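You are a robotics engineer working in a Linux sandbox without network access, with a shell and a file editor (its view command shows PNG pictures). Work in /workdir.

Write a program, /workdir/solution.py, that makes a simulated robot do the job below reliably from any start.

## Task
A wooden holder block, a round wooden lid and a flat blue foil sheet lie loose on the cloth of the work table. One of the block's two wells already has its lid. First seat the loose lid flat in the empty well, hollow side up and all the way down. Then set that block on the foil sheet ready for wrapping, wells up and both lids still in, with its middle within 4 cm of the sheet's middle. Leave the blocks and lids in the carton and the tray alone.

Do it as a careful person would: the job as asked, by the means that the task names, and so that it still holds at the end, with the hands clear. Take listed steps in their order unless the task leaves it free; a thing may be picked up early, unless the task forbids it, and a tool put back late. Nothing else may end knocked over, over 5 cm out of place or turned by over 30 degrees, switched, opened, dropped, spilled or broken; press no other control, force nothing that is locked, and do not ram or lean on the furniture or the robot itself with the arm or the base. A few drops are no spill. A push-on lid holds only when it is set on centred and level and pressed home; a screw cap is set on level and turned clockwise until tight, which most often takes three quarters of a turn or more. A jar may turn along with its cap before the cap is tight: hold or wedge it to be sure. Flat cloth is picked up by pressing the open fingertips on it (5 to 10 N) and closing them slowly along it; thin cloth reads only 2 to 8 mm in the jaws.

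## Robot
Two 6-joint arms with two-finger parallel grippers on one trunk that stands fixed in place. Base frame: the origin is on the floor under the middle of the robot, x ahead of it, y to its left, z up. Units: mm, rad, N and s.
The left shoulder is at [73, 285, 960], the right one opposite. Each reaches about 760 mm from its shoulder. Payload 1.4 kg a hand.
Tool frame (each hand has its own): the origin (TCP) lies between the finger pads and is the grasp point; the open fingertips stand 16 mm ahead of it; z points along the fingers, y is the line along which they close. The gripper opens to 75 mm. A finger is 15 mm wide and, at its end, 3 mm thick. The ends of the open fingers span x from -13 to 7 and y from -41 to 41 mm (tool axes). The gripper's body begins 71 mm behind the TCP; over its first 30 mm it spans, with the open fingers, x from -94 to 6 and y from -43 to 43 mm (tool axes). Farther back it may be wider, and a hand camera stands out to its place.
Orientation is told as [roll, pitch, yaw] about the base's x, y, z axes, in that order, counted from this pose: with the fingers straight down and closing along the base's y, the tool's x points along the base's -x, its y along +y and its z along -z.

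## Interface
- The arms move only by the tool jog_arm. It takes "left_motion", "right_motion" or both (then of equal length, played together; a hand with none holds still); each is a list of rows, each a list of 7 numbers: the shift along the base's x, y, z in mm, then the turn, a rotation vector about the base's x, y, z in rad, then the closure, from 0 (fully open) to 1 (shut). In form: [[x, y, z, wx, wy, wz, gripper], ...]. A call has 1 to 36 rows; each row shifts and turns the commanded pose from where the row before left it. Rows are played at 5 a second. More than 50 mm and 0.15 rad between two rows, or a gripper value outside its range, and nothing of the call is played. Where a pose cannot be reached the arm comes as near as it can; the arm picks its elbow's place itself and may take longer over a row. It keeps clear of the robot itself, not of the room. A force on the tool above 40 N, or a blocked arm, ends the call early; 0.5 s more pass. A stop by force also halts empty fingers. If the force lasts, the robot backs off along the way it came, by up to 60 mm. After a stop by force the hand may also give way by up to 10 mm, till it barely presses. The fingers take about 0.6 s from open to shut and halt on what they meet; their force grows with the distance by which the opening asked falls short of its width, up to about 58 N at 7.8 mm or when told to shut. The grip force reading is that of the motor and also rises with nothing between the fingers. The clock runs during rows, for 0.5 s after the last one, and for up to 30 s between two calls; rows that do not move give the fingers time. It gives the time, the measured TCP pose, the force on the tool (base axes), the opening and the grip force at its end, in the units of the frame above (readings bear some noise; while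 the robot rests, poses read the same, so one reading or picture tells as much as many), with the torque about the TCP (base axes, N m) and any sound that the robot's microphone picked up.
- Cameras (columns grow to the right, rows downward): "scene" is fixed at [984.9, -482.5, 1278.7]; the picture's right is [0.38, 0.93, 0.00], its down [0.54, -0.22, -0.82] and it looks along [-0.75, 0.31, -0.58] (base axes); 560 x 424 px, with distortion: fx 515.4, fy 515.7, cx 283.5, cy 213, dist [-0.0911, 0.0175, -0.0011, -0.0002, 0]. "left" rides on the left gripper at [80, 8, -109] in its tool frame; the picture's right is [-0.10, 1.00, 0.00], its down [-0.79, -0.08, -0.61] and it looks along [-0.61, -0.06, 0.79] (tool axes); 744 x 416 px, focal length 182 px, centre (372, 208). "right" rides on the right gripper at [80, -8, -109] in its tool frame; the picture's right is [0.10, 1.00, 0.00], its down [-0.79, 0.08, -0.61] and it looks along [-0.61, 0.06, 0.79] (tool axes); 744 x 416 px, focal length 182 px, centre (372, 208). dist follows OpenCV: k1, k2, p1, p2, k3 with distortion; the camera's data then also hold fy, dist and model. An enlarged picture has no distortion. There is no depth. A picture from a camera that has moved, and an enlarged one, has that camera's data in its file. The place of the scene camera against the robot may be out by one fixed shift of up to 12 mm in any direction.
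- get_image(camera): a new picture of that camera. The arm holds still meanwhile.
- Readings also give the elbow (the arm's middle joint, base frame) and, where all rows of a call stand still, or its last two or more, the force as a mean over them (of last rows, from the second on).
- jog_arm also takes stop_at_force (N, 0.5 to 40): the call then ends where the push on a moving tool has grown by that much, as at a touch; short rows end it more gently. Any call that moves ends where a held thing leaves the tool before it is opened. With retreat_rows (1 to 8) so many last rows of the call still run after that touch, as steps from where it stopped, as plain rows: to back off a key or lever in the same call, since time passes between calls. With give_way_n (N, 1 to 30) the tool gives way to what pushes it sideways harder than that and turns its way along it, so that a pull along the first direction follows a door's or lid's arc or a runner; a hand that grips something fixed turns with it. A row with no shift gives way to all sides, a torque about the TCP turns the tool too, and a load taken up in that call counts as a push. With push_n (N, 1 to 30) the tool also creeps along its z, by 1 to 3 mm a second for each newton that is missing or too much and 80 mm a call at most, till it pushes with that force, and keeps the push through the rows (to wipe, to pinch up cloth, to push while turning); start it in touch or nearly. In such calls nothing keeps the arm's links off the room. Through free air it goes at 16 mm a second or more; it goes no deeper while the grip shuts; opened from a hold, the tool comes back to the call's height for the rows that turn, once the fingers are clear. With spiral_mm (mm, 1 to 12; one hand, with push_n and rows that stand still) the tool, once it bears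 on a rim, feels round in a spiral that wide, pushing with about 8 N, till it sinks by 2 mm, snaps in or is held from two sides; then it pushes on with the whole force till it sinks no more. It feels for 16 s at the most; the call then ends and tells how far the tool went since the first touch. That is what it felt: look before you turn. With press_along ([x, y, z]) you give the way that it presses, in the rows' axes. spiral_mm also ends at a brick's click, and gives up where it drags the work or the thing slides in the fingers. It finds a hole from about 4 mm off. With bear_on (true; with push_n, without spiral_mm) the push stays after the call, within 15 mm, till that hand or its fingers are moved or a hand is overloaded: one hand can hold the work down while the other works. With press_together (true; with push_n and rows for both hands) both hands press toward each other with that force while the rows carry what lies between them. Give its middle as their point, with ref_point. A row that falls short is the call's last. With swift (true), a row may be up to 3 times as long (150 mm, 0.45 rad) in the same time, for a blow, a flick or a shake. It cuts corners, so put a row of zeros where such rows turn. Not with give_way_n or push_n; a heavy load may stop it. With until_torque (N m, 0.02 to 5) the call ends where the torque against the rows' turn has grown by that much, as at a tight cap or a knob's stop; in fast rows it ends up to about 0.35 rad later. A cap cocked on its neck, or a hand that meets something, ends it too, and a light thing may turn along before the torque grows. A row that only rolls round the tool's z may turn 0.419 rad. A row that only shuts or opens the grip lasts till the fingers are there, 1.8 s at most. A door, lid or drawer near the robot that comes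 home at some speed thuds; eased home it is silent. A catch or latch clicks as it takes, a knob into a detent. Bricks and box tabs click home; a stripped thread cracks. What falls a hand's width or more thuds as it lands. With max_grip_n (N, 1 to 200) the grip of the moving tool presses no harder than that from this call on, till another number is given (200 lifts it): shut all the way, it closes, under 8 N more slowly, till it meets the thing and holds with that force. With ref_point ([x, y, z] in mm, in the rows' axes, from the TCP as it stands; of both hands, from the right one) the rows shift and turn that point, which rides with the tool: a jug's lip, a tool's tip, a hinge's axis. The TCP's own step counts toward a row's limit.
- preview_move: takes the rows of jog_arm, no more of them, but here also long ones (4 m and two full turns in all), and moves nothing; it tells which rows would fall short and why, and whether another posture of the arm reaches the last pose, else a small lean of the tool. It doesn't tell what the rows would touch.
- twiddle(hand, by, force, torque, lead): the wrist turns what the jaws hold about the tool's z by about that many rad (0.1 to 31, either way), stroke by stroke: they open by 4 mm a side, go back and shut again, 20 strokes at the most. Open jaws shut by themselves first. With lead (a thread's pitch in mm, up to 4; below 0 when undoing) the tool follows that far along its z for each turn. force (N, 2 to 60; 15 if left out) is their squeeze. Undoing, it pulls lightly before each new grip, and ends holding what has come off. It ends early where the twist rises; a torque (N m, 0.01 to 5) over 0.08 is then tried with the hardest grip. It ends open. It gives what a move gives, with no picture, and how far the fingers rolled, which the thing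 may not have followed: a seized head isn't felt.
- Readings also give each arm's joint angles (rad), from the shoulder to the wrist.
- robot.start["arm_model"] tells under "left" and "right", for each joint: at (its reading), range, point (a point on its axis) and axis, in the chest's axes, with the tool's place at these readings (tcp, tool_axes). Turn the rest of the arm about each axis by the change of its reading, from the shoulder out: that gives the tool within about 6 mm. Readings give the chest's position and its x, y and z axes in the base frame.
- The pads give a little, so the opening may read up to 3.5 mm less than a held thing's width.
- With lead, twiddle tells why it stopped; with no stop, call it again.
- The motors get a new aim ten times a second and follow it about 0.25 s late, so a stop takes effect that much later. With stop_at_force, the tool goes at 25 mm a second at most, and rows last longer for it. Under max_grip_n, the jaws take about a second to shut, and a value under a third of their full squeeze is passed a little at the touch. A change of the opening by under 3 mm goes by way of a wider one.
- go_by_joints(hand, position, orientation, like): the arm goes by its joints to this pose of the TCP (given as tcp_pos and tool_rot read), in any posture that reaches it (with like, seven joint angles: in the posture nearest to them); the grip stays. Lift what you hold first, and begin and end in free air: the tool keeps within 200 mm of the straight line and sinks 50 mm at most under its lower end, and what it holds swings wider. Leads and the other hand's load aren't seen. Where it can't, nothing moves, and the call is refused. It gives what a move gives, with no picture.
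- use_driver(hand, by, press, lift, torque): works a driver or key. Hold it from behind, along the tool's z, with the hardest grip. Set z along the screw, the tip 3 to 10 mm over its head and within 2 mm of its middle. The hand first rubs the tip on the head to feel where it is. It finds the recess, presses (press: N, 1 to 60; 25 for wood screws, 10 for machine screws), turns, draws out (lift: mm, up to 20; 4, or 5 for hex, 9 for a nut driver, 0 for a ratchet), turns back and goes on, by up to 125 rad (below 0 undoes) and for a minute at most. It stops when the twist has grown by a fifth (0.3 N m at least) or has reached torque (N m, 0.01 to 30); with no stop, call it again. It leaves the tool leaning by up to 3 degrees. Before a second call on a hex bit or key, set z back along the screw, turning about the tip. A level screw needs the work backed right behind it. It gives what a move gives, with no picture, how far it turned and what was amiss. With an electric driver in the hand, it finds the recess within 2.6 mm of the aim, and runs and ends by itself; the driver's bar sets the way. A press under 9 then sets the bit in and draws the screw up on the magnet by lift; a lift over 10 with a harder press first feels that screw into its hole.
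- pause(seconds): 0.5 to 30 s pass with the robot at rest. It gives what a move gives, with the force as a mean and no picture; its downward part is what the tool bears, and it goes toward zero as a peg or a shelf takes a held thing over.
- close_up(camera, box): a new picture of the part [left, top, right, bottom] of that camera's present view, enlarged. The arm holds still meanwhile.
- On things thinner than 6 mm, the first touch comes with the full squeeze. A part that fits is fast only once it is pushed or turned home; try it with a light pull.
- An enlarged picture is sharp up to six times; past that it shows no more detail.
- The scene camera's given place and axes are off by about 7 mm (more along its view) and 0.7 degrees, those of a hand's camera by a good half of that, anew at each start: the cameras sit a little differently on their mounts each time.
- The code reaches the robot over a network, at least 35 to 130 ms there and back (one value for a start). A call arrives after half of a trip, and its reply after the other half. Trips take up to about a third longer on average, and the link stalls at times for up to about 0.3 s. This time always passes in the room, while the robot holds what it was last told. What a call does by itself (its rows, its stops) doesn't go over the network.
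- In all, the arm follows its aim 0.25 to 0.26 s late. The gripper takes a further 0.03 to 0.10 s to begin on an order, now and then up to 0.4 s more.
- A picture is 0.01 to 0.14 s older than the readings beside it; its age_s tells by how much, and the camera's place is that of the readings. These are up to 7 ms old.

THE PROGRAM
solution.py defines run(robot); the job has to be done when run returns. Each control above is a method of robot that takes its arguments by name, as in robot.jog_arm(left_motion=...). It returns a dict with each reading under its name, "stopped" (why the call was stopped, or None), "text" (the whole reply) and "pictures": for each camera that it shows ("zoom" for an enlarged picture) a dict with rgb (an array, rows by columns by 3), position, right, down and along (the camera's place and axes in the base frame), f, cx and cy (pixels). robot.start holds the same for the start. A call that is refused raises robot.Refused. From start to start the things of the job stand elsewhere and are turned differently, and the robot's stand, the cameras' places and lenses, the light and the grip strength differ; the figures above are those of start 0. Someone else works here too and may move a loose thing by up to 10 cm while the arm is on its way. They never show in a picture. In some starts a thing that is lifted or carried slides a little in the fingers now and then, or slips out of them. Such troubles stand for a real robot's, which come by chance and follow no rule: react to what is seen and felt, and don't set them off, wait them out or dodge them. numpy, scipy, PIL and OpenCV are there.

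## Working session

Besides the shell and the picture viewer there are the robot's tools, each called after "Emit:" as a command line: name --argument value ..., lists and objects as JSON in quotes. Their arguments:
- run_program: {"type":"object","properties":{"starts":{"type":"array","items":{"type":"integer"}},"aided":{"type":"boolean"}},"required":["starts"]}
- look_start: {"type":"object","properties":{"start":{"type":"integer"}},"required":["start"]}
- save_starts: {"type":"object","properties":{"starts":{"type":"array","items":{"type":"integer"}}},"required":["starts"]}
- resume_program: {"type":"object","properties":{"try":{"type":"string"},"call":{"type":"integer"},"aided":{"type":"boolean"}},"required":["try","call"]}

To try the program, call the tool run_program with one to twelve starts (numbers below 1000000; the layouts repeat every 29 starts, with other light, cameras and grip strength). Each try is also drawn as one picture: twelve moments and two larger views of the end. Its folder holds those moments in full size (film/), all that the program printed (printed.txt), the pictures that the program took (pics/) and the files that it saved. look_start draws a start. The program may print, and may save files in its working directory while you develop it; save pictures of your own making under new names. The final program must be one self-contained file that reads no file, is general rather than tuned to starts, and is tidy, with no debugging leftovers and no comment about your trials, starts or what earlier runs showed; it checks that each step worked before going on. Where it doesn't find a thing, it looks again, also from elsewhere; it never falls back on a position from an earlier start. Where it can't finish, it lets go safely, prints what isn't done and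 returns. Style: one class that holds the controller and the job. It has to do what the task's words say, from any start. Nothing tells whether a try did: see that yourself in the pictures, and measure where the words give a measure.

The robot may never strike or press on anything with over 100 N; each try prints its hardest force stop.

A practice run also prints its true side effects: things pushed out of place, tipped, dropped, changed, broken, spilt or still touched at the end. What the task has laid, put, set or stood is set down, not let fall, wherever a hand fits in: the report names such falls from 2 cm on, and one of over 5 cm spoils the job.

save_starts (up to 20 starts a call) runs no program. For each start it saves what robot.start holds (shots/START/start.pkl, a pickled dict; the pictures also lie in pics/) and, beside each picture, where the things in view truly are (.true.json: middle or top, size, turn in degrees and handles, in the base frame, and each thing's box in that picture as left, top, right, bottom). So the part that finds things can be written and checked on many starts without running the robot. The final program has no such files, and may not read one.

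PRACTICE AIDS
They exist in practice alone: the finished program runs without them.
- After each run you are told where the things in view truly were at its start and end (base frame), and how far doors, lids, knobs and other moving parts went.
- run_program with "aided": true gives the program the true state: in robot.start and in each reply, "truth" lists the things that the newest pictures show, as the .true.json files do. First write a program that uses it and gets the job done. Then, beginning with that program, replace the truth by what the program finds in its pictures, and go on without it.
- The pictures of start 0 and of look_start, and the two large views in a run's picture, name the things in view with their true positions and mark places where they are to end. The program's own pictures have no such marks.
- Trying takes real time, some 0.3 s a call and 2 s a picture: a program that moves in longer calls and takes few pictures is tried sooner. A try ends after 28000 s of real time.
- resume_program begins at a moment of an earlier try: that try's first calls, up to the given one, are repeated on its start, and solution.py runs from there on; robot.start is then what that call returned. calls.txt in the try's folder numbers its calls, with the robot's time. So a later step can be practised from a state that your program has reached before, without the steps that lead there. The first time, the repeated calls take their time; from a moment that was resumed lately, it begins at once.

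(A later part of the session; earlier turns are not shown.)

```bash
cd /workdir && rm -f dev/JAM && ls dev && cat dev/job.py
```

```text
__pycache__
a1.py
a2.py
a3.py
a4.py
a5.py
a6.py
a7.py
b1.py
b2.py
b3.py
b4.py
b5.py
b6.py
base.py
c1.py
c2.py
c3.py
core.py
dbg.py
e10.py
e11.py
e12.py
e13.py
e14.py
e15.py
e16.py
e9.py
ed.py
f.py
h.py
j.py
job.py
job_side.py
job_v2.py
k.sh
kin.py
lg.sh
ls.py
m.png
mont.py
r1.py
r2.py
s1.py
s2.py
s3.py
show.py
tile.py
vis.py
wells.pkl
"""Seat the loose lid in the holder block, then set the block on the blue foil sheet."""
from types import SimpleNamespace as Record

import cv2
import numpy as np
from scipy.spatial.transform import Rotation
import sys; sys.path.insert(0, "/workdir/dev"); import dbg as D  #D

UP = np.array([0.0, 0.0, 1.0])
FINGERS_DOWN = np.diag([-1.0, 1.0, -1.0])
JOINTS = [0, 1, 3, 4, 5, 6]
TIP = np.array([7.0, 0.0, 14.0])
TIP_THICKNESS = 3.1
TABLE_Z = 720.0
BLOCK_HEIGHT = 32.6
WELLS = (21.5, -21.5)
WELL_FLOOR = 15.0
HOLLOW_RADIUS = 12.65
WELL_RADIUS = 19.8
GRIP_FORCE = 30
TILTS = np.arange(0.2, 0.81, 0.05)
VANTAGE_POINTS = ((470, -100), (470, -400), (330, -200))
WORK_AREA = np.array([480.0, -200.0, TABLE_Z])
HOOK_TILT = 0.15
CARRY_HEIGHT = 20.0
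FULL_LEAD = np.array([2, 1.5, 3, 6, 6, 6]) * 1e-3
CELL = 2.0
ROUNDS = 16
FAR_X = 760.0
FOIL_SIZE = np.array([165.0, 183.0])
ORIGIN = np.zeros(3)


def turn(vector):
    return Rotation.from_rotvec(vector).as_matrix()


def turn_between(old, new):
    return Rotation.from_matrix(new @ old.T).as_rotvec()


def attitude(yaw, tilt):
    return turn(UP * yaw) @ turn([0, -tilt, 0]) @ FINGERS_DOWN


def tilt_of(rot):
    return np.arctan2(np.hypot(*rot[:2, 2]), -rot[2, 2])


def circle(radius, z, x=0.0):
    a = np.linspace(0, 2 * np.pi, 48, endpoint=False)
    return np.c_[x + radius * np.cos(a), radius * np.sin(a), np.full(len(a), z)]


def oblong(half_length, half_width, z, corner=3.0):
    a = (np.arange(4)[:, None] + np.linspace(0.01, 0.99, 4)).ravel() * np.pi / 2
    way = np.c_[np.cos(a), np.sin(a)]
    return np.c_[np.sign(way) * [half_length - corner, half_width - corner] + corner * way, np.full(len(a), z)]


BLOCK = Record(name="block", height=BLOCK_HEIGHT, width=45.0, radius=52.0, grasp=(6, 28.3), gaps=(9,), yaws=np.arange(24) * np.pi / 24,
               body=np.vstack([oblong(46, 22.5, 31.8), oblong(46, 22.5, 0.7)]),
               rims=[(circle(WELL_RADIUS, BLOCK_HEIGHT, x), -1) for x in WELLS] + [(oblong(45.7, 22.2, BLOCK_HEIGHT), 1)])
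LID = Record(name="lid", height=11.0, width=38.0, radius=19.0, grasp=(5, 7), gaps=(4, 11), yaws=[0.0],
             body=np.vstack([circle(r, z) for r, z in ((18.45, 10.65), (19, 9.3), (19, 3), (18.1, 1), (17, 0))]),
             rims=[(circle(HOLLOW_RADIUS, 11.05), -1), (circle(18.45, 10.65), 1)])


class Job:
    def __init__(self, robot):
        self.robot = robot
        self.reading = robot.start
        self.scene = self.camera_of(robot.start["pictures"]["scene"])
        self.white = {name: self.cloth_colour(picture["rgb"])[0] for name, picture in robot.start["pictures"].items()}
        self.hands = {name: self.new_hand(name) for name in ("left", "right")}
        self.hand = self.hands["right"]
        self.table_z = TABLE_Z
        self.block = None
        self.load = None
        self.taken_from = None
        self.open_well = ORIGIN
        self.lid_seated = self.done = False
        self.setbacks = []

    def new_hand(self, name):
        pos, rot = self.read_pose(name)
        picture = self.robot.start["pictures"][name]
        camera = self.camera_of(picture)
        return Record(name=name, model=self.robot.start["arm_model"][name], aim=(pos, rot), opening=75.0,
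                      lag=np.outer([-1, 1], [3, 14, 7, 5, 3, 4]) * 1e-3,
                      camera=camera, camera_pos=(camera.pos - pos) @ rot, camera_axes=camera.axes @ rot,
                      calibrated=False, wrist_error=np.zeros(3))

    def read_pose(self, name=None):
        name = name or self.hand.name
        rot = Rotation.from_euler("xyz", self.reading[name + "_tool_rot"]).as_matrix()
        return np.array(self.reading[name + "_tcp_pos"], float), rot @ FINGERS_DOWN

    def joints(self):
        return np.array(self.reading[self.hand.name + "_joint angles"])[JOINTS]

    def width(self):
        return self.reading[self.hand.name + "_gripper_width"]

    def shoulder(self):
        return np.add(self.reading["chest position"], self.hand.model["point"][0])

    def forward(self, angles):
        model = self.hand.model
        rot, shift, points, axes = np.eye(3), np.zeros(3), [], []
        for joint, angle in zip(JOINTS, angles):
            points.append(rot @ model["point"][joint] + shift)
            axes.append(rot @ model["axis"][joint])
            step = turn(axes[-1] * (angle - model["at"][joint]))
            rot, shift = step @ rot, step @ (shift - points[-1]) + points[-1]
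        pos = rot @ model["tcp"] + shift
        jacobian = np.vstack([np.cross(axes, pos - np.array(points)).T, np.transpose(axes)])
        return pos + self.reading["chest position"], rot @ np.transpose(model["tool_axes"]), jacobian

    def inverse(self, pos, rot, angles):
        low, high = np.array(self.hand.model["range"])[JOINTS].T
        weight = np.repeat([1.0, 200.0], 3)
        for _ in range(30):
            at, facing, jacobian = self.forward(angles)
            miss = weight * np.r_[pos - at, turn_between(facing, rot)]
            if np.linalg.norm(miss) < 0.1:
                return angles
            jacobian = jacobian * weight[:, None]
            step = np.linalg.solve(jacobian.T @ jacobian + 25 * np.eye(6), jacobian.T @ miss)
            angles = np.clip(angles + step / max(1, np.abs(step).max() / 0.4), low, high)
        return None

    def lean(self, angles):
        return turn(self.forward(angles)[2][3:, 3:] @ self.hand.wrist_error)

    def posture(self, pos, rot, point):
        angles = self.joints()
        for _ in range(2):
            angles = self.inverse(pos - rot @ point, self.lean(angles).T @ rot, angles)
            if angles is None:
                break
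        return angles

    def pose(self):
        pos, rot = self.read_pose()
        return pos, self.lean(self.joints()) @ rot

    def tip(self):
        pos, rot = self.pose()
        return pos + rot @ TIP

    def play_rows(self, rows):
        self.reading = self.robot.jog_arm(**{self.hand.name + "_motion": np.asarray(rows).tolist()})
        if self.reading["stopped"]:
            self.hand.aim = self.read_pose()

    def steer(self, pos, rot, step):
        hand = self.hand
        way = np.r_[pos - hand.aim[0], turn_between(hand.aim[1], rot)]
        count = min(34, int(max(np.linalg.norm(way[:3]), 250 * np.linalg.norm(way[3:])) / step) + 1)
        shares = np.r_[np.ones(count), [0.4, 0.1] if count > 1 else [0.2]]
        self.play_rows([[*way * share, 1 - hand.opening / 75] for share in shares / shares.sum()])
        if self.reading["stopped"]:
            raise RuntimeError(self.reading["stopped"])
        hand.aim = pos, rot

    def move(self, pos, rot, point=ORIGIN, step=30.0, fine=False, press=0.0):
        hand = self.hand
        start, angles = self.read_pose(), self.joints()
        here = self.forward(angles)
        if fine:
            facing = self.pose()[1]
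            arm = facing @ point
            jacobian = np.vstack([here[2][:3] + np.cross(here[2][3:].T, arm).T, 30 * here[2][3:]])
            miss = np.r_[pos - start[0] - arm, 30 * turn_between(facing, rot)]
            change = np.linalg.lstsq(jacobian * [1, 1, 0, 1, 1, 1], miss, rcond=None)[0]
        else:
            goal = self.posture(pos, rot, point)
            if goal is None:
                raise RuntimeError("the place is out of reach")
            change = goal - angles
        lead = hand.lag.mean(0) + np.ptp(hand.lag, axis=0) / 2 * np.clip(change / FULL_LEAD, -1, 1)
        there = self.forward(angles + change + lead - here[2][2] * press / 80e3)
        self.steer(start[0] + there[0] - here[0], turn(turn_between(here[1], there[1])) @ start[1], step)
        if not press:
            self.learn_friction(angles, change)

    def learn_friction(self, before, change):
        hand = self.hand
        pos, rot = self.read_pose()
        angles = self.joints()
        here = self.forward(angles)
        aimed = self.inverse(here[0] + hand.aim[0] - pos, hand.aim[1] @ rot.T @ here[1], angles)
        if aimed is None:
            return
        lag, moved = aimed - angles, angles - before
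        for edge, way in zip(hand.lag, (-1, 1)):
            edge += 0.4 * (lag - edge) * ((way * moved > 0.002) | (way * (lag - edge) > 0))
            edge += way * 0.001 * ((way * change > 0.002) & (way * moved < 0.001))
        hand.lag[:] = hand.lag.mean(0) + np.outer([-0.5, 0.5], np.clip(hand.lag[1] - hand.lag[0], 0.003, 0.06))

    def grip(self, opening, **limits):
        self.hand.opening = opening
        self.reading = self.robot.jog_arm(**{self.hand.name + "_motion": [[0.0] * 6 + [1 - opening / 75]]}, **limits)

    @staticmethod
    def camera_of(picture):
        u, _, v = np.linalg.svd(np.array([picture["right"], picture["down"], picture["along"]], float))
        return Record(pos=np.array(picture["position"], float), axes=u @ v,
                      focal=np.array([picture["f"], picture.get("fy", picture["f"])], float),
                      centre=np.array([picture["cx"], picture["cy"]], float),
                      size=np.array(picture["rgb"].shape[1::-1]))

    @staticmethod
    def project(view, points):
        local = (points - view.pos) @ view.axes.T
        return view.centre + view.focal * local[..., :2] / np.maximum(local[..., 2:], 1.0)

    @staticmethod
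    def rays(view, pixels):
        flat = (np.asarray(pixels, float) - view.centre) / view.focal
        return np.concatenate([flat, np.ones_like(flat[..., :1])], -1) @ view.axes

    def on_level(self, view, pixels, z):
        rays = self.rays(view, pixels)
        return view.pos + rays * (z - view.pos[2]) / np.minimum(rays[..., 2:], -1e-3)

    @staticmethod
    def scale(view, point):
        return view.focal[0] / max((point - view.pos) @ view.axes[2], 20.0)

    @staticmethod
    def sample(image, pixels):
        pixels = np.float32(pixels)
        values = cv2.remap(np.float32(image), pixels[..., 0], pixels[..., 1], cv2.INTER_LINEAR,
                           borderMode=cv2.BORDER_REPLICATE)
        return values.reshape(pixels.shape[:-1])

    def hand_camera(self):
        hand = self.hand
        pos, rot = self.pose()
        return Record(**{**vars(hand.camera), "pos": pos + rot @ hand.camera_pos, "axes": hand.camera_axes @ rot.T})

    def look(self, point=None, radius=60.0, name=None):
        name = name or self.hand.name
        camera = self.scene if name == "scene" else self.hand_camera()
        if point is None:
            picture = self.robot.get_image(camera=name)["pictures"][name]
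        else:
            half = camera.size * np.clip(radius * self.scale(camera, point) / camera.size[1], 1 / 12, 0.45)
            middle = np.clip(self.project(camera, point), half, camera.size - half)
            box = np.r_[middle - half, middle + half].tolist()
            picture = self.robot.close_up(camera=name, box=box)["pictures"]["zoom"]
        view = self.develop(picture, name)
        view.pos, view.axes = camera.pos, camera.axes
        return view

    @staticmethod
    def cloth_colour(rgb):
        colours = np.float32(rgb[::4, ::4]).reshape(-1, 3)
        grey = colours[np.ptp(colours, axis=1) < 0.2 * colours.max(1)]
        if not len(grey):
            return np.full(3, 160.0), 0.0
        grey = grey[grey[:, 1] > 0.6 * np.percentile(grey[:, 1], 90)]
        return np.median(grey, 0), len(grey) / len(colours)

    def develop(self, picture, name):
        view, rgb = self.camera_of(picture), picture["rgb"]
        if "dist" in picture:
            matrix = np.array([[view.focal[0], 0, view.centre[0]], [0, view.focal[1], view.centre[1]], [0, 0, 1]])
            rgb = cv2.undistort(rgb, matrix, np.array(picture["dist"], float))
        view.raw = rgb  #D
        rgb = cv2.GaussianBlur(np.float32(rgb), (0, 0), 0.8)
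        white, share = self.cloth_colour(rgb)
        if share < 0.2 or not 0.55 < white[1] / self.white[name][1] < 1.35:
            white = self.white[name]
        red, green, blue = cv2.split(rgb / np.float32(white))
        view.name, view.light, view.tint = name, (red + green + blue) / 3, red - blue
        warmth = view.tint / (red + blue + 0.1)
        view.brown = (warmth > 0.085) & (green > blue)
        view.wood = view.brown & (warmth < 0.38) & (view.light > 0.2)
        view.blue = (warmth < -0.15) & (green > red)
        view.dark = (view.light < 0.48) & (np.abs(warmth) < 0.08)
        return view

    def top_view(self, view, masks, centre, radius):
        offsets = CELL * np.arange(-(radius // CELL), radius // CELL + 1)
        points = centre + np.stack(np.broadcast_arrays(offsets, offsets[:, None], 0.0), -1)
        pixels = self.project(view, points)
        seen = ((pixels > 0) & (pixels < view.size - 1)).all(-1)
        return points, [self.sample(mask, pixels) * seen for mask in masks]

    def match(self, view, shape, near, radius):
        centre = near + UP * shape.height / 2
        points, (wood, brown) = self.top_view(view, (view.wood, view.brown), centre, radius + 1.5 * shape.radius)
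        allowed = (np.linalg.norm(points - centre, axis=-1) <= radius) & (points[..., 0] < FAR_X)
        best = None
        for yaw in shape.yaws:
            thing = Record(shape=shape, pos=near, rot=turn(UP * yaw))
            outline = (self.on_level(view, self.outline(view, thing)[0], centre[2]) - centre)[:, :2] / CELL
            half = int(min(np.abs(outline).max(), 50)) + 5
            inside = np.zeros((2 * half + 1, 2 * half + 1), np.float32)
            cv2.fillConvexPoly(inside, np.int32(np.round(outline + half)), 1)
            around = cv2.dilate(inside, np.ones((7, 7))) - inside
            scores = cv2.filter2D(wood, -1, inside / inside.sum()) - cv2.filter2D(brown, -1, around / around.sum())
            _, thing.score, _, (column, row) = cv2.minMaxLoc(np.where(allowed, scores, -1))
            thing.pos = points[row, column] + near - centre
            if best is None or thing.score > best.score:
                best = thing
        return best

    def erase(self, view, thing):
        covered = np.zeros(view.wood.shape, np.uint8)
        outline = np.int32(np.round(self.outline(view, thing)[0]))
        cv2.fillConvexPoly(covered, outline, 1)
        cv2.polylines(covered, [outline], True, 1, 1 + int(3 * self.scale(view, thing.pos)))
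        return Record(**{**vars(view), "wood": view.wood & (covered == 0), "brown": view.brown & (covered == 0)})

    def outline(self, view, thing):
        pixels = np.float32(self.project(view, thing.shape.body @ thing.rot.T + thing.pos))
        order = cv2.convexHull(pixels, returnPoints=False)[:, 0]
        return pixels[order], thing.shape.body[order]

    @staticmethod
< truncated lines 376-613 >
...  def rise_to(self, height):
        for _ in range(4 if self.load else 1):
            tip, rot = self.tip(), self.pose()[1]
            rise = self.table_z + height - self.lowest_z()
            if rise < 3:
                return
            rot = self.first_in_reach(tip + UP * rise, self.leans(tip, rot), spares=(8, 0))
            self.move(tip + UP * rise, rot, TIP, step=12 if self.load else 20)

    def park(self):
        self.rise_to(100)
        self.move(np.array([290.0, 1.1 * self.shoulder()[1], TABLE_Z + 240]), attitude(0, 0))

    def approach(self, thing, spot, rot, tolerance):
        for attempt in range(14):
            thing = self.track(thing)
            point = self.load.pos if self.load else TIP
            pos, facing = self.pose()
            miss = thing.pos + spot - pos - facing @ point
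            D.log("  miss", miss @ turn(UP * self.bearing(pos)), "%.2f" % thing.score)  #D
            if (np.array([np.hypot(*miss[:2]), abs(miss[2])]) < np.multiply(tolerance, 1 + attempt / 12)).all():
                return thing
            short = 0.3 * max(0.0, -miss[2] - 6)
            fine = np.linalg.norm(miss) < 8 and np.linalg.norm(turn_between(facing, rot)) < 0.07
            self.move(thing.pos + spot + UP * short, rot, point, step=8 if fine else 15, fine=fine)
        raise RuntimeError(f"the hand does not settle at the {thing.shape.name}")

    # ---- holding
    def load_pose(self):
        pos, rot = self.pose()
        return Record(shape=self.load.shape, pos=pos + rot @ self.load.pos, rot=rot @ self.load.rot, seen_by=None)

    def note_load(self, thing):
        pos, rot = self.pose()
        self.load = Record(shape=thing.shape, pos=(thing.pos - pos) @ rot, rot=rot.T @ thing.rot)

    def lowest_z(self):
        if not self.load:
            return self.tip()[2]
        load = self.load_pose()
        return load.pos[2] + (load.shape.body @ load.rot[2]).min()

    def jaws_empty(self):
        return self.width() < 1

    def check_load(self):
        load = self.load_pose()
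        if self.jaws_empty():
            raise RuntimeError(f"the {load.shape.name} is not in the fingers")
        view = self.look(load.pos + UP * load.shape.height / 2, load.shape.radius + 12)
        seen = self.refit(view, load)
        D.overlay(self, view, [seen], "load %.2f" % seen.score)  #D
        shift = np.linalg.norm(seen.pos - load.pos)
        if seen.score < (0.35 if shift < 2 else 0.55):
            raise RuntimeError(f"the {load.shape.name} sits badly in the fingers")
        self.note_load(seen)
        D.log("  load", self.load.pos, np.degrees(seen.rot[:2, 2]), "%.2f" % seen.score, self.width())  #D
        if shift > 8 or seen.rot[:, 2] @ load.rot[:, 2] < np.cos(0.2):
            raise RuntimeError(f"the {load.shape.name} has slid in the fingers")

    def creep(self, pos, rot, point):
        for _ in range(4):
            self.move(pos, rot, point, step=3, fine=True)
            at, facing = self.pose()
            if np.linalg.norm(pos - at - facing @ point) < 1.3:
                return

    def take(self, thing):
        self.grip(0, max_grip_n=GRIP_FORCE)
        self.note_load(thing)
        self.taken_from = thing.pos, self.pose()[1]
        self.check_load()
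        self.taken_from = self.load_pose().pos, self.pose()[1]
        D.log("taken", self.tip() - self.load_pose().pos, D.tt(self))  #D

    def holding_with(self, axis, rot):
        return turn(np.cross(rot @ self.load.rot[:, 2], axis / np.linalg.norm(axis))) @ rot

    def set_down(self, place):
        level = self.taken_from[0][2]
        z = self.load_pose().pos[2] + min(0.0, level + 7 - self.lowest_z())
        self.move(np.r_[place[:2], z], self.pose()[1], self.load.pos, step=4)
        expected = height = self.lowest_z() - level
        while 1.6 < height < expected + 10:
            drop = np.clip(height - 1.6, 1.2, 4)
            self.steer(self.hand.aim[0] - UP * drop, self.hand.aim[1], step=4)
            expected, height = expected - drop, self.lowest_z() - level
            D.log("  down %.1f %.1f" % (height, expected), self.load_pose().pos, self.reading[self.hand.name + "_force"], D.tt(self))  #D

    def release(self):
        self.move(*self.pose(), fine=True)
        width = self.width()
        for gap in self.load.shape.gaps:
            self.grip(min(75.0, width + gap))
            D.log("  open", self.reading["time"], self.pose()[0], D.tt(self))  #D
        self.load = None

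    def let_go(self):
        if self.load:
            self.grip(0)
        if self.load and not self.jaws_empty():
            if self.load.shape is LID:
                self.rise_to(BLOCK_HEIGHT + 10)
                pos, rot = self.taken_from
                self.move(pos + UP * (BLOCK_HEIGHT + 10), rot, self.load.pos, step=20)
            self.set_down(self.load_pose().pos)
            self.release()
        self.load = None
        self.rise_to(80)
        self.grip(75)

    # ---- job
    def calibrate(self, place):
        for shift in ((0, 0), (-120, 0), (-120, 80), (-50, 120), (-180, 140)):
            if self.hand.calibrated:
                return
            self.hover(place[:2] + shift, 85)
            self.hand.calibrated = self.find_fingertips()
        if not self.hand.calibrated:
            raise RuntimeError("the hand camera does not show the fingertips")

    def inspect_block(self):
        seen = self.block or self.search(BLOCK)
        self.calibrate(seen.pos)
        self.hover(seen.pos, 85)
        self.level_by(self.track(seen, 45))
        self.table_z = self.block.pos[2]
        if seen.seen_by == "scene" and np.linalg.norm(self.block.pos - seen.pos) < 45:
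            self.scene.pos = self.scene.pos + self.block.pos - seen.pos
        view = self.look(self.block.pos + UP * 22, 42)
        self.block = self.locate(view, self.block, 15)
        if not self.block:
            raise RuntimeError("the block is no longer where it was seen")
        D.log("block", self.block.pos, np.degrees(self.block.rot[:2, 2]), "%.2f" % self.block.score, "seen", seen.pos, D.tt(self))  #D
        D.keep(self, view)  #D
        return [self.lid_in_well(view, well) for well in WELLS]

    def clearance(self, points):
        beyond = np.abs((points - self.block.pos) @ self.block.rot) - BLOCK.body.max(0)
        return (np.linalg.norm(np.maximum(beyond, 0), axis=1) + np.minimum(beyond.max(1), 0)).min()

    def plan_lid_grasp(self, lid, well):
        at_well = self.first_in_reach(well + UP * 7, [attitude(self.bearing(well), tilt - HOOK_TILT) for tilt in TILTS])
        least_tilt = max(tilt_of(at_well) + HOOK_TILT, tilt_of(self.easy_attitude(lid.pos + UP * 7))) - 0.01
        fingers = [(x, y, 16 - back) for back in (0, 12, 24, 36) for y in (-32, -19, 19, 32)
                   for x in np.linspace(7, -13 - 0.6 * back, 3)]
        camera = self.hand.camera_pos + 22 * (np.indices((3, 3, 3)).reshape(3, -1).T - 1)
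        options = []
        for tilt in TILTS[TILTS > least_tilt]:
            for swing in np.linspace(-1.5, 1.5, 13):
                rot = attitude(self.bearing(lid.pos) + swing, tilt)
                pos = lid.pos + self.grasp_spot(rot, LID) - rot @ TIP
                sight = np.linspace(lid.pos + circle(17, 8)[::6], pos + rot @ self.hand.camera_pos, 15).reshape(-1, 3)
                crowding = max(0, 5 - self.clearance(pos + np.vstack([fingers, camera]) @ rot.T))
                crowding += 0.5 * max(0, 3 - self.clearance(sight))
                options.append((tilt + 0.3 * abs(swing) + 0.2 * crowding, rot))
        rot = self.first_in_reach(lid.pos + UP * 7, [rot for _, rot in sorted(options, key=lambda option: option[0])[:50]])
        D.log("plan tilt %.2f swing %.2f" % (np.arccos(-rot[2, 2]), np.arctan2(-rot[0, 1], rot[1, 1]) - self.bearing(lid.pos)))  #D
        return rot

    @staticmethod
    def grasp_spot(rot, shape):
        back, height = shape.grasp
        return back * np.cross(UP, rot[:, 1]) + height * UP

    def pick_up_lid(self, lid, well):
        self.move(np.r_[lid.pos[:2], self.table_z + 80], self.plan_lid_grasp(lid, well), TIP)
        lid = self.track(lid, 45)
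        D.log("hollow %.2f" % lid.rim_score)  #D
        if lid.rim_score < 0.3:
            raise RuntimeError("the lid does not lie hollow side up")
        rot = self.plan_lid_grasp(lid, well)
        self.grip(LID.width + 14)
        lid = self.approach(lid, self.grasp_spot(rot, LID), rot, (2.0, 0.8))
        self.take(lid)
        self.rise_to(max(lid.pos[2] - self.table_z, BLOCK_HEIGHT) + 10)
        self.check_load()

    def insert_lid(self, well):
        spot, ahead = well - self.block.pos, self.outward(well)
        rot = attitude(self.bearing(well), tilt_of(self.pose()[1]))
        self.move(well + UP * 11, self.holding_with(UP + HOOK_TILT * ahead, rot), self.load.pos, step=20)
        if D.JAM and D.JAM.pop():  #D
            off = D.offset(self); self.approach(self.block, spot + off, self.holding_with(UP, rot), (1.0, 1.2)); self.release(); D.log("dropped", off, D.tt(self)); return  #D
        for _ in range(6):
            self.check_load()
            rot = self.holding_with(UP + HOOK_TILT * ahead, rot)
            well = spot + self.approach(self.block, spot - 2.5 * ahead + 4.5 * UP, rot, (1.5, 1.5)).pos
            self.creep(well - 2.5 * ahead + 0.7 * UP, rot, self.load.pos)
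            for height, press in ((-0.5, 0.1), (-4, 0.7)):
                D.log("  hook", (self.load_pose().pos - well) @ turn(UP * self.bearing(well)), D.tt(self))  #D
                self.move(well + 2 * ahead + height * UP, rot, self.load.pos, step=3, fine=True, press=press)
            well = spot + self.track(self.block).pos
            D.log(" in", (self.load_pose().pos - well) @ turn(UP * self.bearing(well)), np.degrees(self.block.rot[:2, 2]), D.tt(self))  #D
            if self.load_pose().pos[2] < well[2] - 2.5:
                self.release()
                D.log("released", D.tt(self))  #D
                return
            self.rise_to(BLOCK_HEIGHT + 8)
        raise RuntimeError("the lid does not enter the well")

    def press_lid(self, lid):
        slope = lid.rot[:, 2] * [1, 1, 0]
        spot = lid.pos + lid.rot @ (UP * LID.height - 15 * slope / max(np.linalg.norm(slope), 0.2)) - self.block.pos
        rot = self.easy_attitude(self.block.pos + spot)
        self.grip(0, max_grip_n=10)
        target = spot + self.approach(self.block, spot + UP * 13, rot, (1.2, 2.0)).pos
        for press in (0.5, 1.5, 3, 5, 7, 9):
            target[2] = self.tip()[2] - 4
            if target[2] < self.table_z + BLOCK_HEIGHT - 4:
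                break
            self.move(target, rot, TIP, step=3, press=press)
            D.log("  press", press, self.pose()[0] + self.pose()[1] @ TIP - self.block.pos - spot, self.reading["right_force"], D.tt(self))  #D

    def pick_up_block(self, foil):
        bearing = self.bearing(self.block.pos)
        yaw = bearing + (np.arctan2(self.block.rot[1, 0], self.block.rot[0, 0]) - bearing) % np.pi - np.pi / 2
        farthest = max(self.block.pos, foil, key=lambda place: np.linalg.norm(place - self.shoulder()))
        rot = self.first_in_reach(farthest + UP * 50, [attitude(yaw, tilt - 0.05) for tilt in TILTS], spares=(25, 5))
        spot = self.grasp_spot(rot, BLOCK)
        D.log("pinch tilt %.2f" % np.arccos(-rot[2, 2]))  #D
        self.move(self.block.pos + spot + UP * 40, rot, TIP)
        self.grip(13)
        self.approach(self.block, spot + UP * 8, rot, (1.5, 2.0))
        self.take(self.approach(self.block, spot, rot, (2.0, 0.7)))
        D.log("pinched", self.tip() - self.load_pose().pos, D.tt(self))  #D
        if self.tip()[2] > self.load_pose().pos[2] + BLOCK_HEIGHT - 2.3:
            raise RuntimeError("the fingers hold too little of the block")
        self.block = None
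        self.rise_to(CARRY_HEIGHT)

    def place_block(self, foil):
        for _ in range(3):
            self.check_load()
            self.rise_to(CARRY_HEIGHT)
            goal, rot = np.r_[foil[:2], self.table_z + CARRY_HEIGHT], self.pose()[1]
            rot = self.first_in_reach(goal, self.leans(goal, self.holding_with(UP, rot)), self.load.pos, spares=(8, 0))
            self.move(goal, rot, self.load.pos, step=20)
            D.log("over", self.load_pose().pos, D.tt(self))  #D
            seen = self.find_foil()
            if seen is None or np.linalg.norm(seen - foil) < 12:
                break
            foil = seen
        self.check_load()
        self.set_down(goal)
        self.block = self.load_pose()
        self.release()
        D.log("set", D.tt(self))  #D

    def next_step(self):
        lids = self.inspect_block()
        open_wells = [well * self.block.rot[:, 0] for well, lid in zip(WELLS, lids) if not (lid and lid.seated)]
        self.lid_seated = not open_wells
        if open_wells:
            self.open_well = max(open_wells, key=lambda offset: offset @ self.open_well)
            well = self.block.pos + self.open_well + UP * BLOCK_HEIGHT
            lid = max((lid for lid in lids if lid and not lid.seated), key=lambda lid: lid.score, default=None)
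            if lid and (lid.slope > 0 or lid.pos[2] < well[2] - 1):
                self.press_lid(lid)
            else:
                self.pick_up_lid(lid or self.search(LID), well)
                self.insert_lid(well)
            return
        foil = self.find_foil()
        if foil is None:
            raise RuntimeError("the foil sheet is not to be seen")
        self.done = np.linalg.norm(foil - self.block.pos) < 20
        if not self.done:
            self.pick_up_block(foil)
            self.place_block(foil)

    def attempt(self, *steps):
        try:
            for step in steps:
                step()
        except (RuntimeError, ValueError, self.robot.Refused) as setback:
            print("Setback:", setback)
            D.log(D.tt(self))  #D
            self.setbacks.append(str(setback))
            return False
        return True

    def run(self):
        self.hand = self.hands["left"]
        for _ in range(3):
            if self.attempt(self.park):
                break
        self.hand = self.hands["right"]
        D.scenario(self, globals())  #D
        for _ in range(ROUNDS):
            self.attempt(self.let_go, self.next_step)
            if self.done or any(self.setbacks.count(setback) > 4 for setback in self.setbacks):
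                break
        D.again(self, globals())  #D
        self.attempt(self.let_go) or self.attempt(self.let_go)
        self.attempt(self.park)
        if self.done:
            print("Done: both lids are seated and the block stands in the middle of the foil sheet.")
        elif self.lid_seated:
            print("Not done: the lid is seated, but the block is not set on the foil sheet.")
        else:
            print("Not done: the lid is not seated, and the block is not ready on the foil sheet.")


def run(robot):
    D.begin(robot)  #D
    Job(robot).run()
    D.end(robot)  #D
```

```bash
cd /workdir && sed -n 372,616p dev/job.py
```

```text
            pick = np.arange(len(points)), merit.argmax(1)
            before, at, after = before[pick], at[pick], after[pick]
            offset = steps[2:-2][pick[1]] + np.clip((before - after) / (2 * (before - 2 * at + after) - 1e-9), -0.5, 0.5)
            edge, seen = pixels + offset[:, None] * normals, merit[pick] > 0.006
            for tolerance in reach * np.array([0.5, 0.5, 0.25, 0.25, 0.25]):
                arms = points @ thing.rot.T
                local = (arms + thing.pos - view.pos) @ view.axes.T
                miss = np.sum((edge - self.project(view, arms + thing.pos)) * normals, 1) / scale
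                pull = normals * view.focal / local[:, 2:] / scale
                pull = np.c_[pull, -np.sum(pull * local[:, :2], 1) / local[:, 2]] @ view.axes
                jacobian = np.c_[pull, np.cross(arms, pull)]
                weight = seen * np.clip(at / 0.02, 0, 1) / (1 + (miss / tolerance) ** 2) ** 2 / 0.3 ** 2
                change = np.linalg.solve(jacobian.T @ (jacobian * weight[:, None]) + np.diag(prior),
                                         jacobian.T @ (weight * miss)
                                         + prior * np.r_[guess.pos - thing.pos, turn_between(thing.rot, guess.rot)])
                thing.pos, thing.rot = thing.pos + change[:3], turn(change[3:]) @ thing.rot
        good = seen & (np.abs(miss) < max(0.4, 1 / scale))
        thing.score, thing.rim_score = good.mean(), good[kinds == 1].sum() / max(1, np.sum(kinds == 1))
        thing.points, thing.good, thing.kinds = points, good, kinds  #D
        return thing

    def refit(self, view, guess, hidden_by=None):
        thing = self.fit(view, guess, hidden_by)
        if thing.score < 0.75:
            other = self.fit(view, self.fit(view, guess, hidden_by, coarse=True), hidden_by, coarse=True)
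            if other.score > thing.score + 0.1:
                return other
        return thing

    def find_fingertips(self):
        pos, rot = self.pose()
        view = self.look(pos + rot @ TIP, 36)
        _, labels, stats, _ = cv2.connectedComponentsWithStats(np.uint8(view.light < 0.55))
        reaching_in = stats[:, cv2.CC_STAT_TOP] + stats[:, cv2.CC_STAT_HEIGHT] == view.size[1]
        rows, columns = np.nonzero(reaching_in[labels] & (labels > 0))
        rays = self.rays(view, np.c_[columns, rows]) @ rot
        camera = (view.pos - pos) @ rot
        angle, side = np.arctan2(-rays[:, 0], rays[:, 2]), rays[:, 1] / np.hypot(rays[:, 0], rays[:, 2])
        apart, distance = self.width() + TIP_THICKNESS, np.linalg.norm(TIP - camera)
        tips = []
        for y in (-apart / 2, apart / 2):
            finger = np.abs(camera[1] + side * distance - y) < 18
            if finger.sum() < 200:
                return False
            end = finger & (angle < angle[finger].min() + 1.2 / distance)
            tips.append((angle[end].min(), side[end].mean(), np.ptp(side[end]) * distance))
        angle, side, thickness = np.transpose(tips)
        seen = camera + apart / (side[1] - side[0]) * np.array([-np.sin(angle.mean()), side.mean(), np.cos(angle.mean())])
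        print("tips", seen.round(1), thickness.round(1), (np.ptp(angle) * distance).round(2)); D.overlay(self, view, [], "tips")  #D
        if np.ptp(angle) * distance > 1.5 or np.abs(thickness - 3.3).max() > 1.2 or np.linalg.norm(seen - TIP) > 22:
            return False
        self.hand.camera_pos += TIP - seen
        return True

    def level_by(self, thing):
        correction = np.cross(thing.rot[:, 2], UP)
        self.hand.wrist_error += np.linalg.solve(self.forward(self.joints())[2][3:, 3:], correction)
        pos = self.pose()[0]
        thing.pos, thing.rot = pos + turn(correction) @ (thing.pos - pos), turn(correction) @ thing.rot

    def foil_in(self, view):
        points, (blue,) = self.top_view(view, (view.blue,), np.r_[WORK_AREA[:2], self.table_z + 2], 520)
        blue = cv2.morphologyEx(np.uint8((blue > 0.5) & (points[..., 0] < FAR_X)), cv2.MORPH_OPEN, np.ones((2, 2)))
        _, labels = cv2.connectedComponents(cv2.dilate(blue, np.ones((9, 9))))
        if blue.sum() < 500:
            return None
        sheet = points[(labels == np.bincount(labels[blue > 0]).argmax()) & (blue > 0)]
        middle, size, _ = cv2.minAreaRect(np.float32(sheet[:, :2]))
        D.log("foil", view.name, np.array(middle), np.sort(size))  #D
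        return np.r_[middle, self.table_z] if np.abs(np.sort(size) - FOIL_SIZE).max() < 18 else None

    def rim_evidence(self, view, centres, normals, radius, opening=None):
        across = np.cross(normals, [1.0, 0.0, 0.0])
        across /= np.linalg.norm(across, axis=1, keepdims=True)
        spokes = circle(1, 0)[::2, :2] @ np.stack([across, np.cross(normals, across)], 1)
        pixels = [self.project(view, centres[:, None] + spokes * (radius + side)) for side in (-0.7, 0.7)]
        inside, outside = (self.sample(view.light, ring) for ring in pixels)
        weight = np.clip(5 * (outside / np.percentile(view.light[view.wood], 80) - 0.55), 0, 1)
        if opening is not None:
            weight *= np.linalg.norm(self.on_level(view, pixels[1], opening[2]) - opening, axis=-1) < WELL_RADIUS - 0.7
        return np.mean(weight * np.tanh(15 * np.maximum(outside / (inside + 0.01) - 1.015, 0)), axis=1)

    def likeliest_lid(self, view, ranges, opening=None):
        poses = np.stack(np.meshgrid(*ranges), -1).reshape(-1, 5)
        normals = np.c_[poses[:, 3:], np.ones(len(poses))]
        normals /= np.linalg.norm(normals, axis=1, keepdims=True)
        slopes = np.linalg.norm(normals[:, :2], axis=1)
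        cocked = np.c_[-normals[:, :2] * (LID.height / 2 + 4.5 * slopes[:, None]), LID.radius * slopes]
        places = self.block.pos + poses[:, :3] @ self.block.rot.T + cocked
        tops = places + normals * LID.height
        evidence = self.rim_evidence(view, tops, normals, HOLLOW_RADIUS, opening)
        evidence -= 0.5 * self.rim_evidence(view, tops, normals, HOLLOW_RADIUS + 2.5, opening)
        best = evidence.argmax()
        D.log("lid?", poses[best] * [1, 1, 1, 57, 57], "h%.1f" % (places[best] - self.block.pos)[2], "%.2f" % evidence[best])  #D
        return Record(shape=LID, pos=places[best], rot=turn(np.cross(UP, normals[best])),
                      score=evidence[best], slope=slopes[best])

    def lid_in_well(self, view, well):
        opening = self.block.pos + self.block.rot @ [well, 0, BLOCK_HEIGHT]
        play, slopes, shifts = np.array([-0.4, 0.4]), np.tan(np.linspace(-0.9, 0.9, 19)), np.arange(-23.0, 24)
        inside = well + play, play, WELL_FLOOR + np.arange(-4, 9), slopes, slopes
        on_top = well + shifts, shifts, BLOCK_HEIGHT, 0, 0
        D.log("open %.2f" % self.rim_evidence(view, opening[None], UP[None], WELL_RADIUS)[0])  #D
        if self.rim_evidence(view, opening[None], UP[None], WELL_RADIUS)[0] > 0.78:
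            lid = self.likeliest_lid(view, inside, opening)
            lid.seated = lid.pos[2] < self.block.pos[2] + WELL_FLOOR + 1.8 and lid.slope < 0.21
        else:
            lid = max((self.likeliest_lid(view, poses) for poses in (inside, on_top)), key=lambda found: found.score)
            lid.seated = False
        return lid if lid.score > 0.35 else None

    # ---- finding
    def locate(self, view, guess, radius, hidden_by=None):
        thing = self.refit(view, guess, hidden_by)
        if thing.score < 0.75:
            rough = self.match(view, guess.shape, np.r_[guess.pos[:2], self.table_z], radius)
            if rough.score > 0.4:
                thing = max(thing, self.fit(view, rough, hidden_by, coarse=True), key=lambda found: found.score)
        D.overlay(self, view, [thing], "%s %.2f" % (thing.shape.name, thing.score))  #D
        return thing if thing.score > 0.55 else None

    def overviews(self, *cameras):
        for name in cameras:
            yield self.look(name=name)
        if not self.load:
            for place in VANTAGE_POINTS:
                self.hover(np.array(place), 220)
                for name in cameras:
                    yield self.look(name=name)

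    def search(self, shape):
        for view in self.overviews("scene", self.hand.name):
            if shape is LID:
                view = self.erase(view, self.match(view, BLOCK, self.block.pos, 40))
            for _ in range(3):
                rough = self.match(view, shape, np.r_[WORK_AREA[:2], self.table_z], 420)
                rough = self.match(view, shape, rough.pos, 30)
                D.log("search", shape.name, view.name, rough.pos, "%.2f" % rough.score)  #D
                if rough.score < 0.5:
                    break
                thing = self.locate(self.look(rough.pos + UP * shape.height / 2, shape.radius + 25, view.name), rough, 20)
                if thing:
                    D.log(" found", thing.pos, "%.2f" % thing.score)  #D
                    return thing
                view = self.erase(view, rough)
        raise RuntimeError(f"the {shape.name} is not to be seen")

    def find_foil(self):
        for view in self.overviews(self.hand.name, "scene"):
            middle = self.foil_in(view)
            if middle is not None:
                return middle
        return None

    def track(self, thing, radius=15.0):
        view = self.look(thing.pos + UP * thing.shape.height / 2, thing.shape.radius + radius)
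        found = self.locate(view, thing, radius, self.load and self.load_pose())
        if thing.shape is BLOCK:
            self.block = found
        if not found:
            raise RuntimeError(f"the {thing.shape.name} is no longer where it was seen")
        if thing.shape is BLOCK:
            self.table_z = found.pos[2]
        return found

    # ---- reaching
    def bearing(self, pos):
        x, y, _ = pos - self.shoulder()
        return np.arctan2(y, x)

    def outward(self, pos):
        return turn(UP * self.bearing(pos))[:, 0]

    def leans(self, pos, rot):
        return [turn(lean * np.cross(self.outward(pos), UP)) @ rot for lean in np.arange(0, 0.5, 0.04)]

    def first_in_reach(self, pos, rots, point=TIP, spares=(45, 25, 5)):
        for spare in spares:
            for rot in rots:
                if all(self.posture(pos + out * self.outward(pos), rot, point) is not None for out in (spare, 0)):
                    return rot
        raise RuntimeError("the place is out of reach")

    def easy_attitude(self, pos):
        return self.first_in_reach(pos, [attitude(self.bearing(pos), tilt) for tilt in TILTS])

    def hover(self, place, height):
        pos = np.r_[place[:2], self.table_z + height]
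        self.move(pos, self.easy_attitude(pos), TIP)

    def rise_to(self, height):
        for _ in range(4 if self.load else 1):
            tip, rot = self.tip(), self.pose()[1]
            rise = self.table_z + height - self.lowest_z()
            if rise < 3:
                return
            rot = self.first_in_reach(tip + UP * rise, self.leans(tip, rot), spares=(8, 0))
            self.move(tip + UP * rise, rot, TIP, step=12 if self.load else 20)

    def park(self):
        self.rise_to(100)
        self.move(np.array([290.0, 1.1 * self.shoulder()[1], TABLE_Z + 240]), attitude(0, 0))

    def approach(self, thing, spot, rot, tolerance):
        for attempt in range(14):
            thing = self.track(thing)
            point = self.load.pos if self.load else TIP
            pos, facing = self.pose()
            miss = thing.pos + spot - pos - facing @ point
            D.log("  miss", miss @ turn(UP * self.bearing(pos)), "%.2f" % thing.score)  #D
            if (np.array([np.hypot(*miss[:2]), abs(miss[2])]) < np.multiply(tolerance, 1 + attempt / 12)).all():
                return thing
            short = 0.3 * max(0.0, -miss[2] - 6)
            fine = np.linalg.norm(miss) < 8 and np.linalg.norm(turn_between(facing, rot)) < 0.07
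            self.move(thing.pos + spot + UP * short, rot, point, step=8 if fine else 15, fine=fine)
        raise RuntimeError(f"the hand does not settle at the {thing.shape.name}")

    # ---- holding
    def load_pose(self):
        pos, rot = self.pose()
        return Record(shape=self.load.shape, pos=pos + rot @ self.load.pos, rot=rot @ self.load.rot, seen_by=None)

    def note_load(self, thing):
        pos, rot = self.pose()
        self.load = Record(shape=thing.shape, pos=(thing.pos - pos) @ rot, rot=rot.T @ thing.rot)

    def lowest_z(self):
        if not self.load:
            return self.tip()[2]
        load = self.load_pose()
        return load.pos[2] + (load.shape.body @ load.rot[2]).min()

    def jaws_empty(self):
        return self.width() < 1

    def check_load(self):
        load = self.load_pose()
        if self.jaws_empty():
            raise RuntimeError(f"the {load.shape.name} is not in the fingers")
        view = self.look(load.pos + UP * load.shape.height / 2, load.shape.radius + 12)
        seen = self.refit(view, load)
        D.overlay(self, view, [seen], "load %.2f" % seen.score)  #D
        shift = np.linalg.norm(seen.pos - load.pos)
        if seen.score < (0.35 if shift < 2 else 0.55):
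            raise RuntimeError(f"the {load.shape.name} sits badly in the fingers")
```

```bash
cd /workdir && sed -n 300,375p dev/job.py | head -5; grep -n "def " dev/job.py | wc -l; cat dev/dbg.py; cat dev/lg.sh
```

```text
            outline = (self.on_level(view, self.outline(view, thing)[0], centre[2]) - centre)[:, :2] / CELL
            half = int(min(np.abs(outline).max(), 50)) + 5
            inside = np.zeros((2 * half + 1, 2 * half + 1), np.float32)
            cv2.fillConvexPoly(inside, np.int32(np.round(outline + half)), 1)
            around = cv2.dilate(inside, np.ones((7, 7))) - inside
86
import cv2, sys, numpy as np
np.set_printoptions(precision=1,suppress=True,linewidth=200)
cnt=[0]; calls=[0]; last={}; hist=[]
def overlay(job,view,things,tag):
    if not last: return
    im=view.raw.copy()
    for f in things:
        if not hasattr(f,'points'): continue
        for p,g in zip(job.project(view,f.points@f.rot.T+f.pos),f.good): cv2.circle(im,tuple(int(x*16) for x in p),14,(0,255,0) if g else (255,0,0),-1,cv2.LINE_AA,4)
    cnt[0]+=1
    cv2.putText(im,f'{cnt[0]} c{calls[0]} {tag}',(5,20),0,.6,(255,255,0),2)
    cv2.imwrite(f'o{calls[0]:03d}_{tag.split()[0]}.jpg',im[:,:,::-1])
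def truth(r):
    T=r.get('truth') or []
    lids=[t for t in T if t['name']=='round wooden lid' and t['centre'][0]<760 and t['centre'][1]<200]
    b=[t for t in T if t['name']=='wooden holder block' and t['centre'][1]<-50 and t['centre'][0]<700]
    return lids,b
def tt(j):
    l,b=truth(j.reading)
    return ' '.join(f"{t['name'][-3:]}{[int(x) for x in t['centre']]}t{t['tilt']}" for t in l[:1]+b)+''.join(' T%d'%t['tilt'] for t in l[1:2])
def log(*a): print(f'c{calls[0]}',*a)
def begin(robot):
    last['out']=sys.stdout; sys.stdout=open('log.txt','w',buffering=1)
    for n in ('jog_arm','close_up','get_image','pause'):
        def wrap(f):
            def g(**k):
                calls[0]+=1; r=f(**k)
                if 'time' in r: last['r']=r; hist.append((calls[0],k,{a:b for a,b in r.items() if a!='pictures'}))
                if r.get('stopped'): log('STOPPED',r['stopped'])
                for l in r['text'].split('\n'):
                    if 'sound' in l.lower() or 'thud' in l: log('SOUND',l)
                return r
            return g
        setattr(robot,n,wrap(getattr(robot,n)))
def end(robot):
    import pickle; pickle.dump(({a:b for a,b in robot.start.items()},hist),open('hist.pkl','wb'))
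    sys.stdout.close(); sys.stdout=last['out']
    L=open('log.txt').read().split('\n')
    print('|'.join(l[:70] for l in L if l and not l.startswith(('c','tips'))),'calls',calls[0],'t',last['r']['time'])
import os
START=int(os.getcwd().split('start')[-1]) if 'start' in os.getcwd() else 0
JAM=[1] if os.path.exists('/workdir/dev/JAM') else []
def offset(j):
    lo,hi,z=map(float,open('/workdir/dev/JAM').read().split())
    g=np.random.default_rng(START); a=g.uniform(0,6.3); r=g.uniform(lo,hi)
    return np.array([r*np.cos(a),r*np.sin(a),z])
def scenario(j,G):
    """dev only: displace things with the robot itself before the job proper"""
    if not os.path.exists('/workdir/dev/SCEN'): return
    what,lo,hi,spread,*rest=open('/workdir/dev/SCEN').read().split()
    g=np.random.default_rng(START); r=g.uniform(float(lo),float(hi)); da=g.uniform(-1,1)*float(spread)
    UP,LID=G['UP'],G['LID']
    j.let_go(); j.inspect_block()
    if what=='lid':
        lid=j.search(LID); a=j.bearing(lid.pos)+da; to=lid.pos+r*np.array([np.cos(a),np.sin(a),0]); to[2]=j.table_z
        if rest and rest[0]=='near':
            a=g.uniform(-0.3,3.5); d=np.array([np.cos(a),np.sin(a),0]); k=20
            while j.clearance((j.block.pos+k*d+UP*5)[None])<19+r: k+=1
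            to=j.block.pos+k*d
        if rest and rest[0]=='foil':
            to=j.find_foil()+[g.uniform(-80,30),g.uniform(60,100),0]
        H=G['HOOK_TILT']; G['HOOK_TILT']=0.0
        far=np.linalg.norm((to-j.shoulder())[:2]); to=to-j.outward(to)*max(0,far-655)
        j.pick_up_lid(lid,to-30*j.outward(to)); G['HOOK_TILT']=H
        yaw=j.bearing(to)
        if rest and rest[0]=='near':
            rr=j.plan_lid_grasp(G['Record'](pos=to),to); yaw=np.arctan2(-rr[0,1],rr[1,1])
        rot=j.holding_with(UP,G['attitude'](yaw,np.arccos(-j.pose()[1][2,2])))
        j.move(to+UP*43,rot,j.load.pos,step=20); j.set_down(to); j.release()
    else:
        a=j.bearing(j.block.pos)+da; to=j.block.pos+r*np.array([np.cos(a),np.sin(a),0])
        j.find_foil=lambda:to
        hw=j.holding_with; yaw=[g.uniform(-1,1)*float(rest[0])] if rest else []
        j.holding_with=lambda ax,rot:(G['turn'](UP*yaw.pop()) if yaw else np.eye(3))@hw(ax,rot)
        try: j.pick_up_block(to); j.place_block(to)
        except RuntimeError as e: log('scen',e)
        del j.find_foil, j.holding_with
    j.let_go(); j.park(); j.block=None
    log('SCENARIO',what,to,tt(j)); print('scen',what,to.round(),'c',calls[0])
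def corners(r):
    t=[t for t in r.get('truth') or [] if t['name'].startswith('foil w') and t['centre'][1]<0]
    return np.array(t[0]['own_corners']) if t else np.full((4,3),np.nan)
def again(j,G):
    if not os.path.exists('/workdir/dev/AGAIN'): return
    g=np.random.default_rng(START); out=[np.abs(corners(j.reading)-corners(j.robot.start)).max()]
    for i in range(int(open('/workdir/dev/AGAIN').read())):
        c=corners(j.reading)
        def step():
            f=j.find_foil()+[*g.uniform(-7,7,2),0]; j.pick_up_block(f)
            if os.path.exists('/workdir/dev/DROP'):
                f=f+[g.uniform(-10,20),g.uniform(0,130),0]
                j.move(np.r_[f[:2],j.table_z+float(open('/workdir/dev/DROP').read())],j.pose()[1],j.load.pos,step=20)
                h=truth(j.reading)[1][0]['centre']; j.block=j.load_pose(); j.grip(14); j.load=None; log('DROP',h,tt(j))
            else: j.place_block(f)
        j.attempt(step); j.attempt(j.let_go,j.inspect_block)
        out.append(np.abs(corners(j.reading)-c).max())
    print('foil',np.array(out))
def keep(j,view):
    if not last: return
    import pickle; pickle.dump((dict(pos=view.pos,axes=view.axes,focal=view.focal,centre=view.centre,size=view.size,light=np.float16(view.light),wood=view.wood),j.block.pos,j.block.rot,truth(j.reading)),open(f'well{calls[0]:03d}.pkl','wb'))
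#!/bin/bash
for s in "$@"; do echo "== $s"; cat $(ls -d /workdir/runs/*_start$s | tail -1)/log.txt | tr -s ' '; done
```

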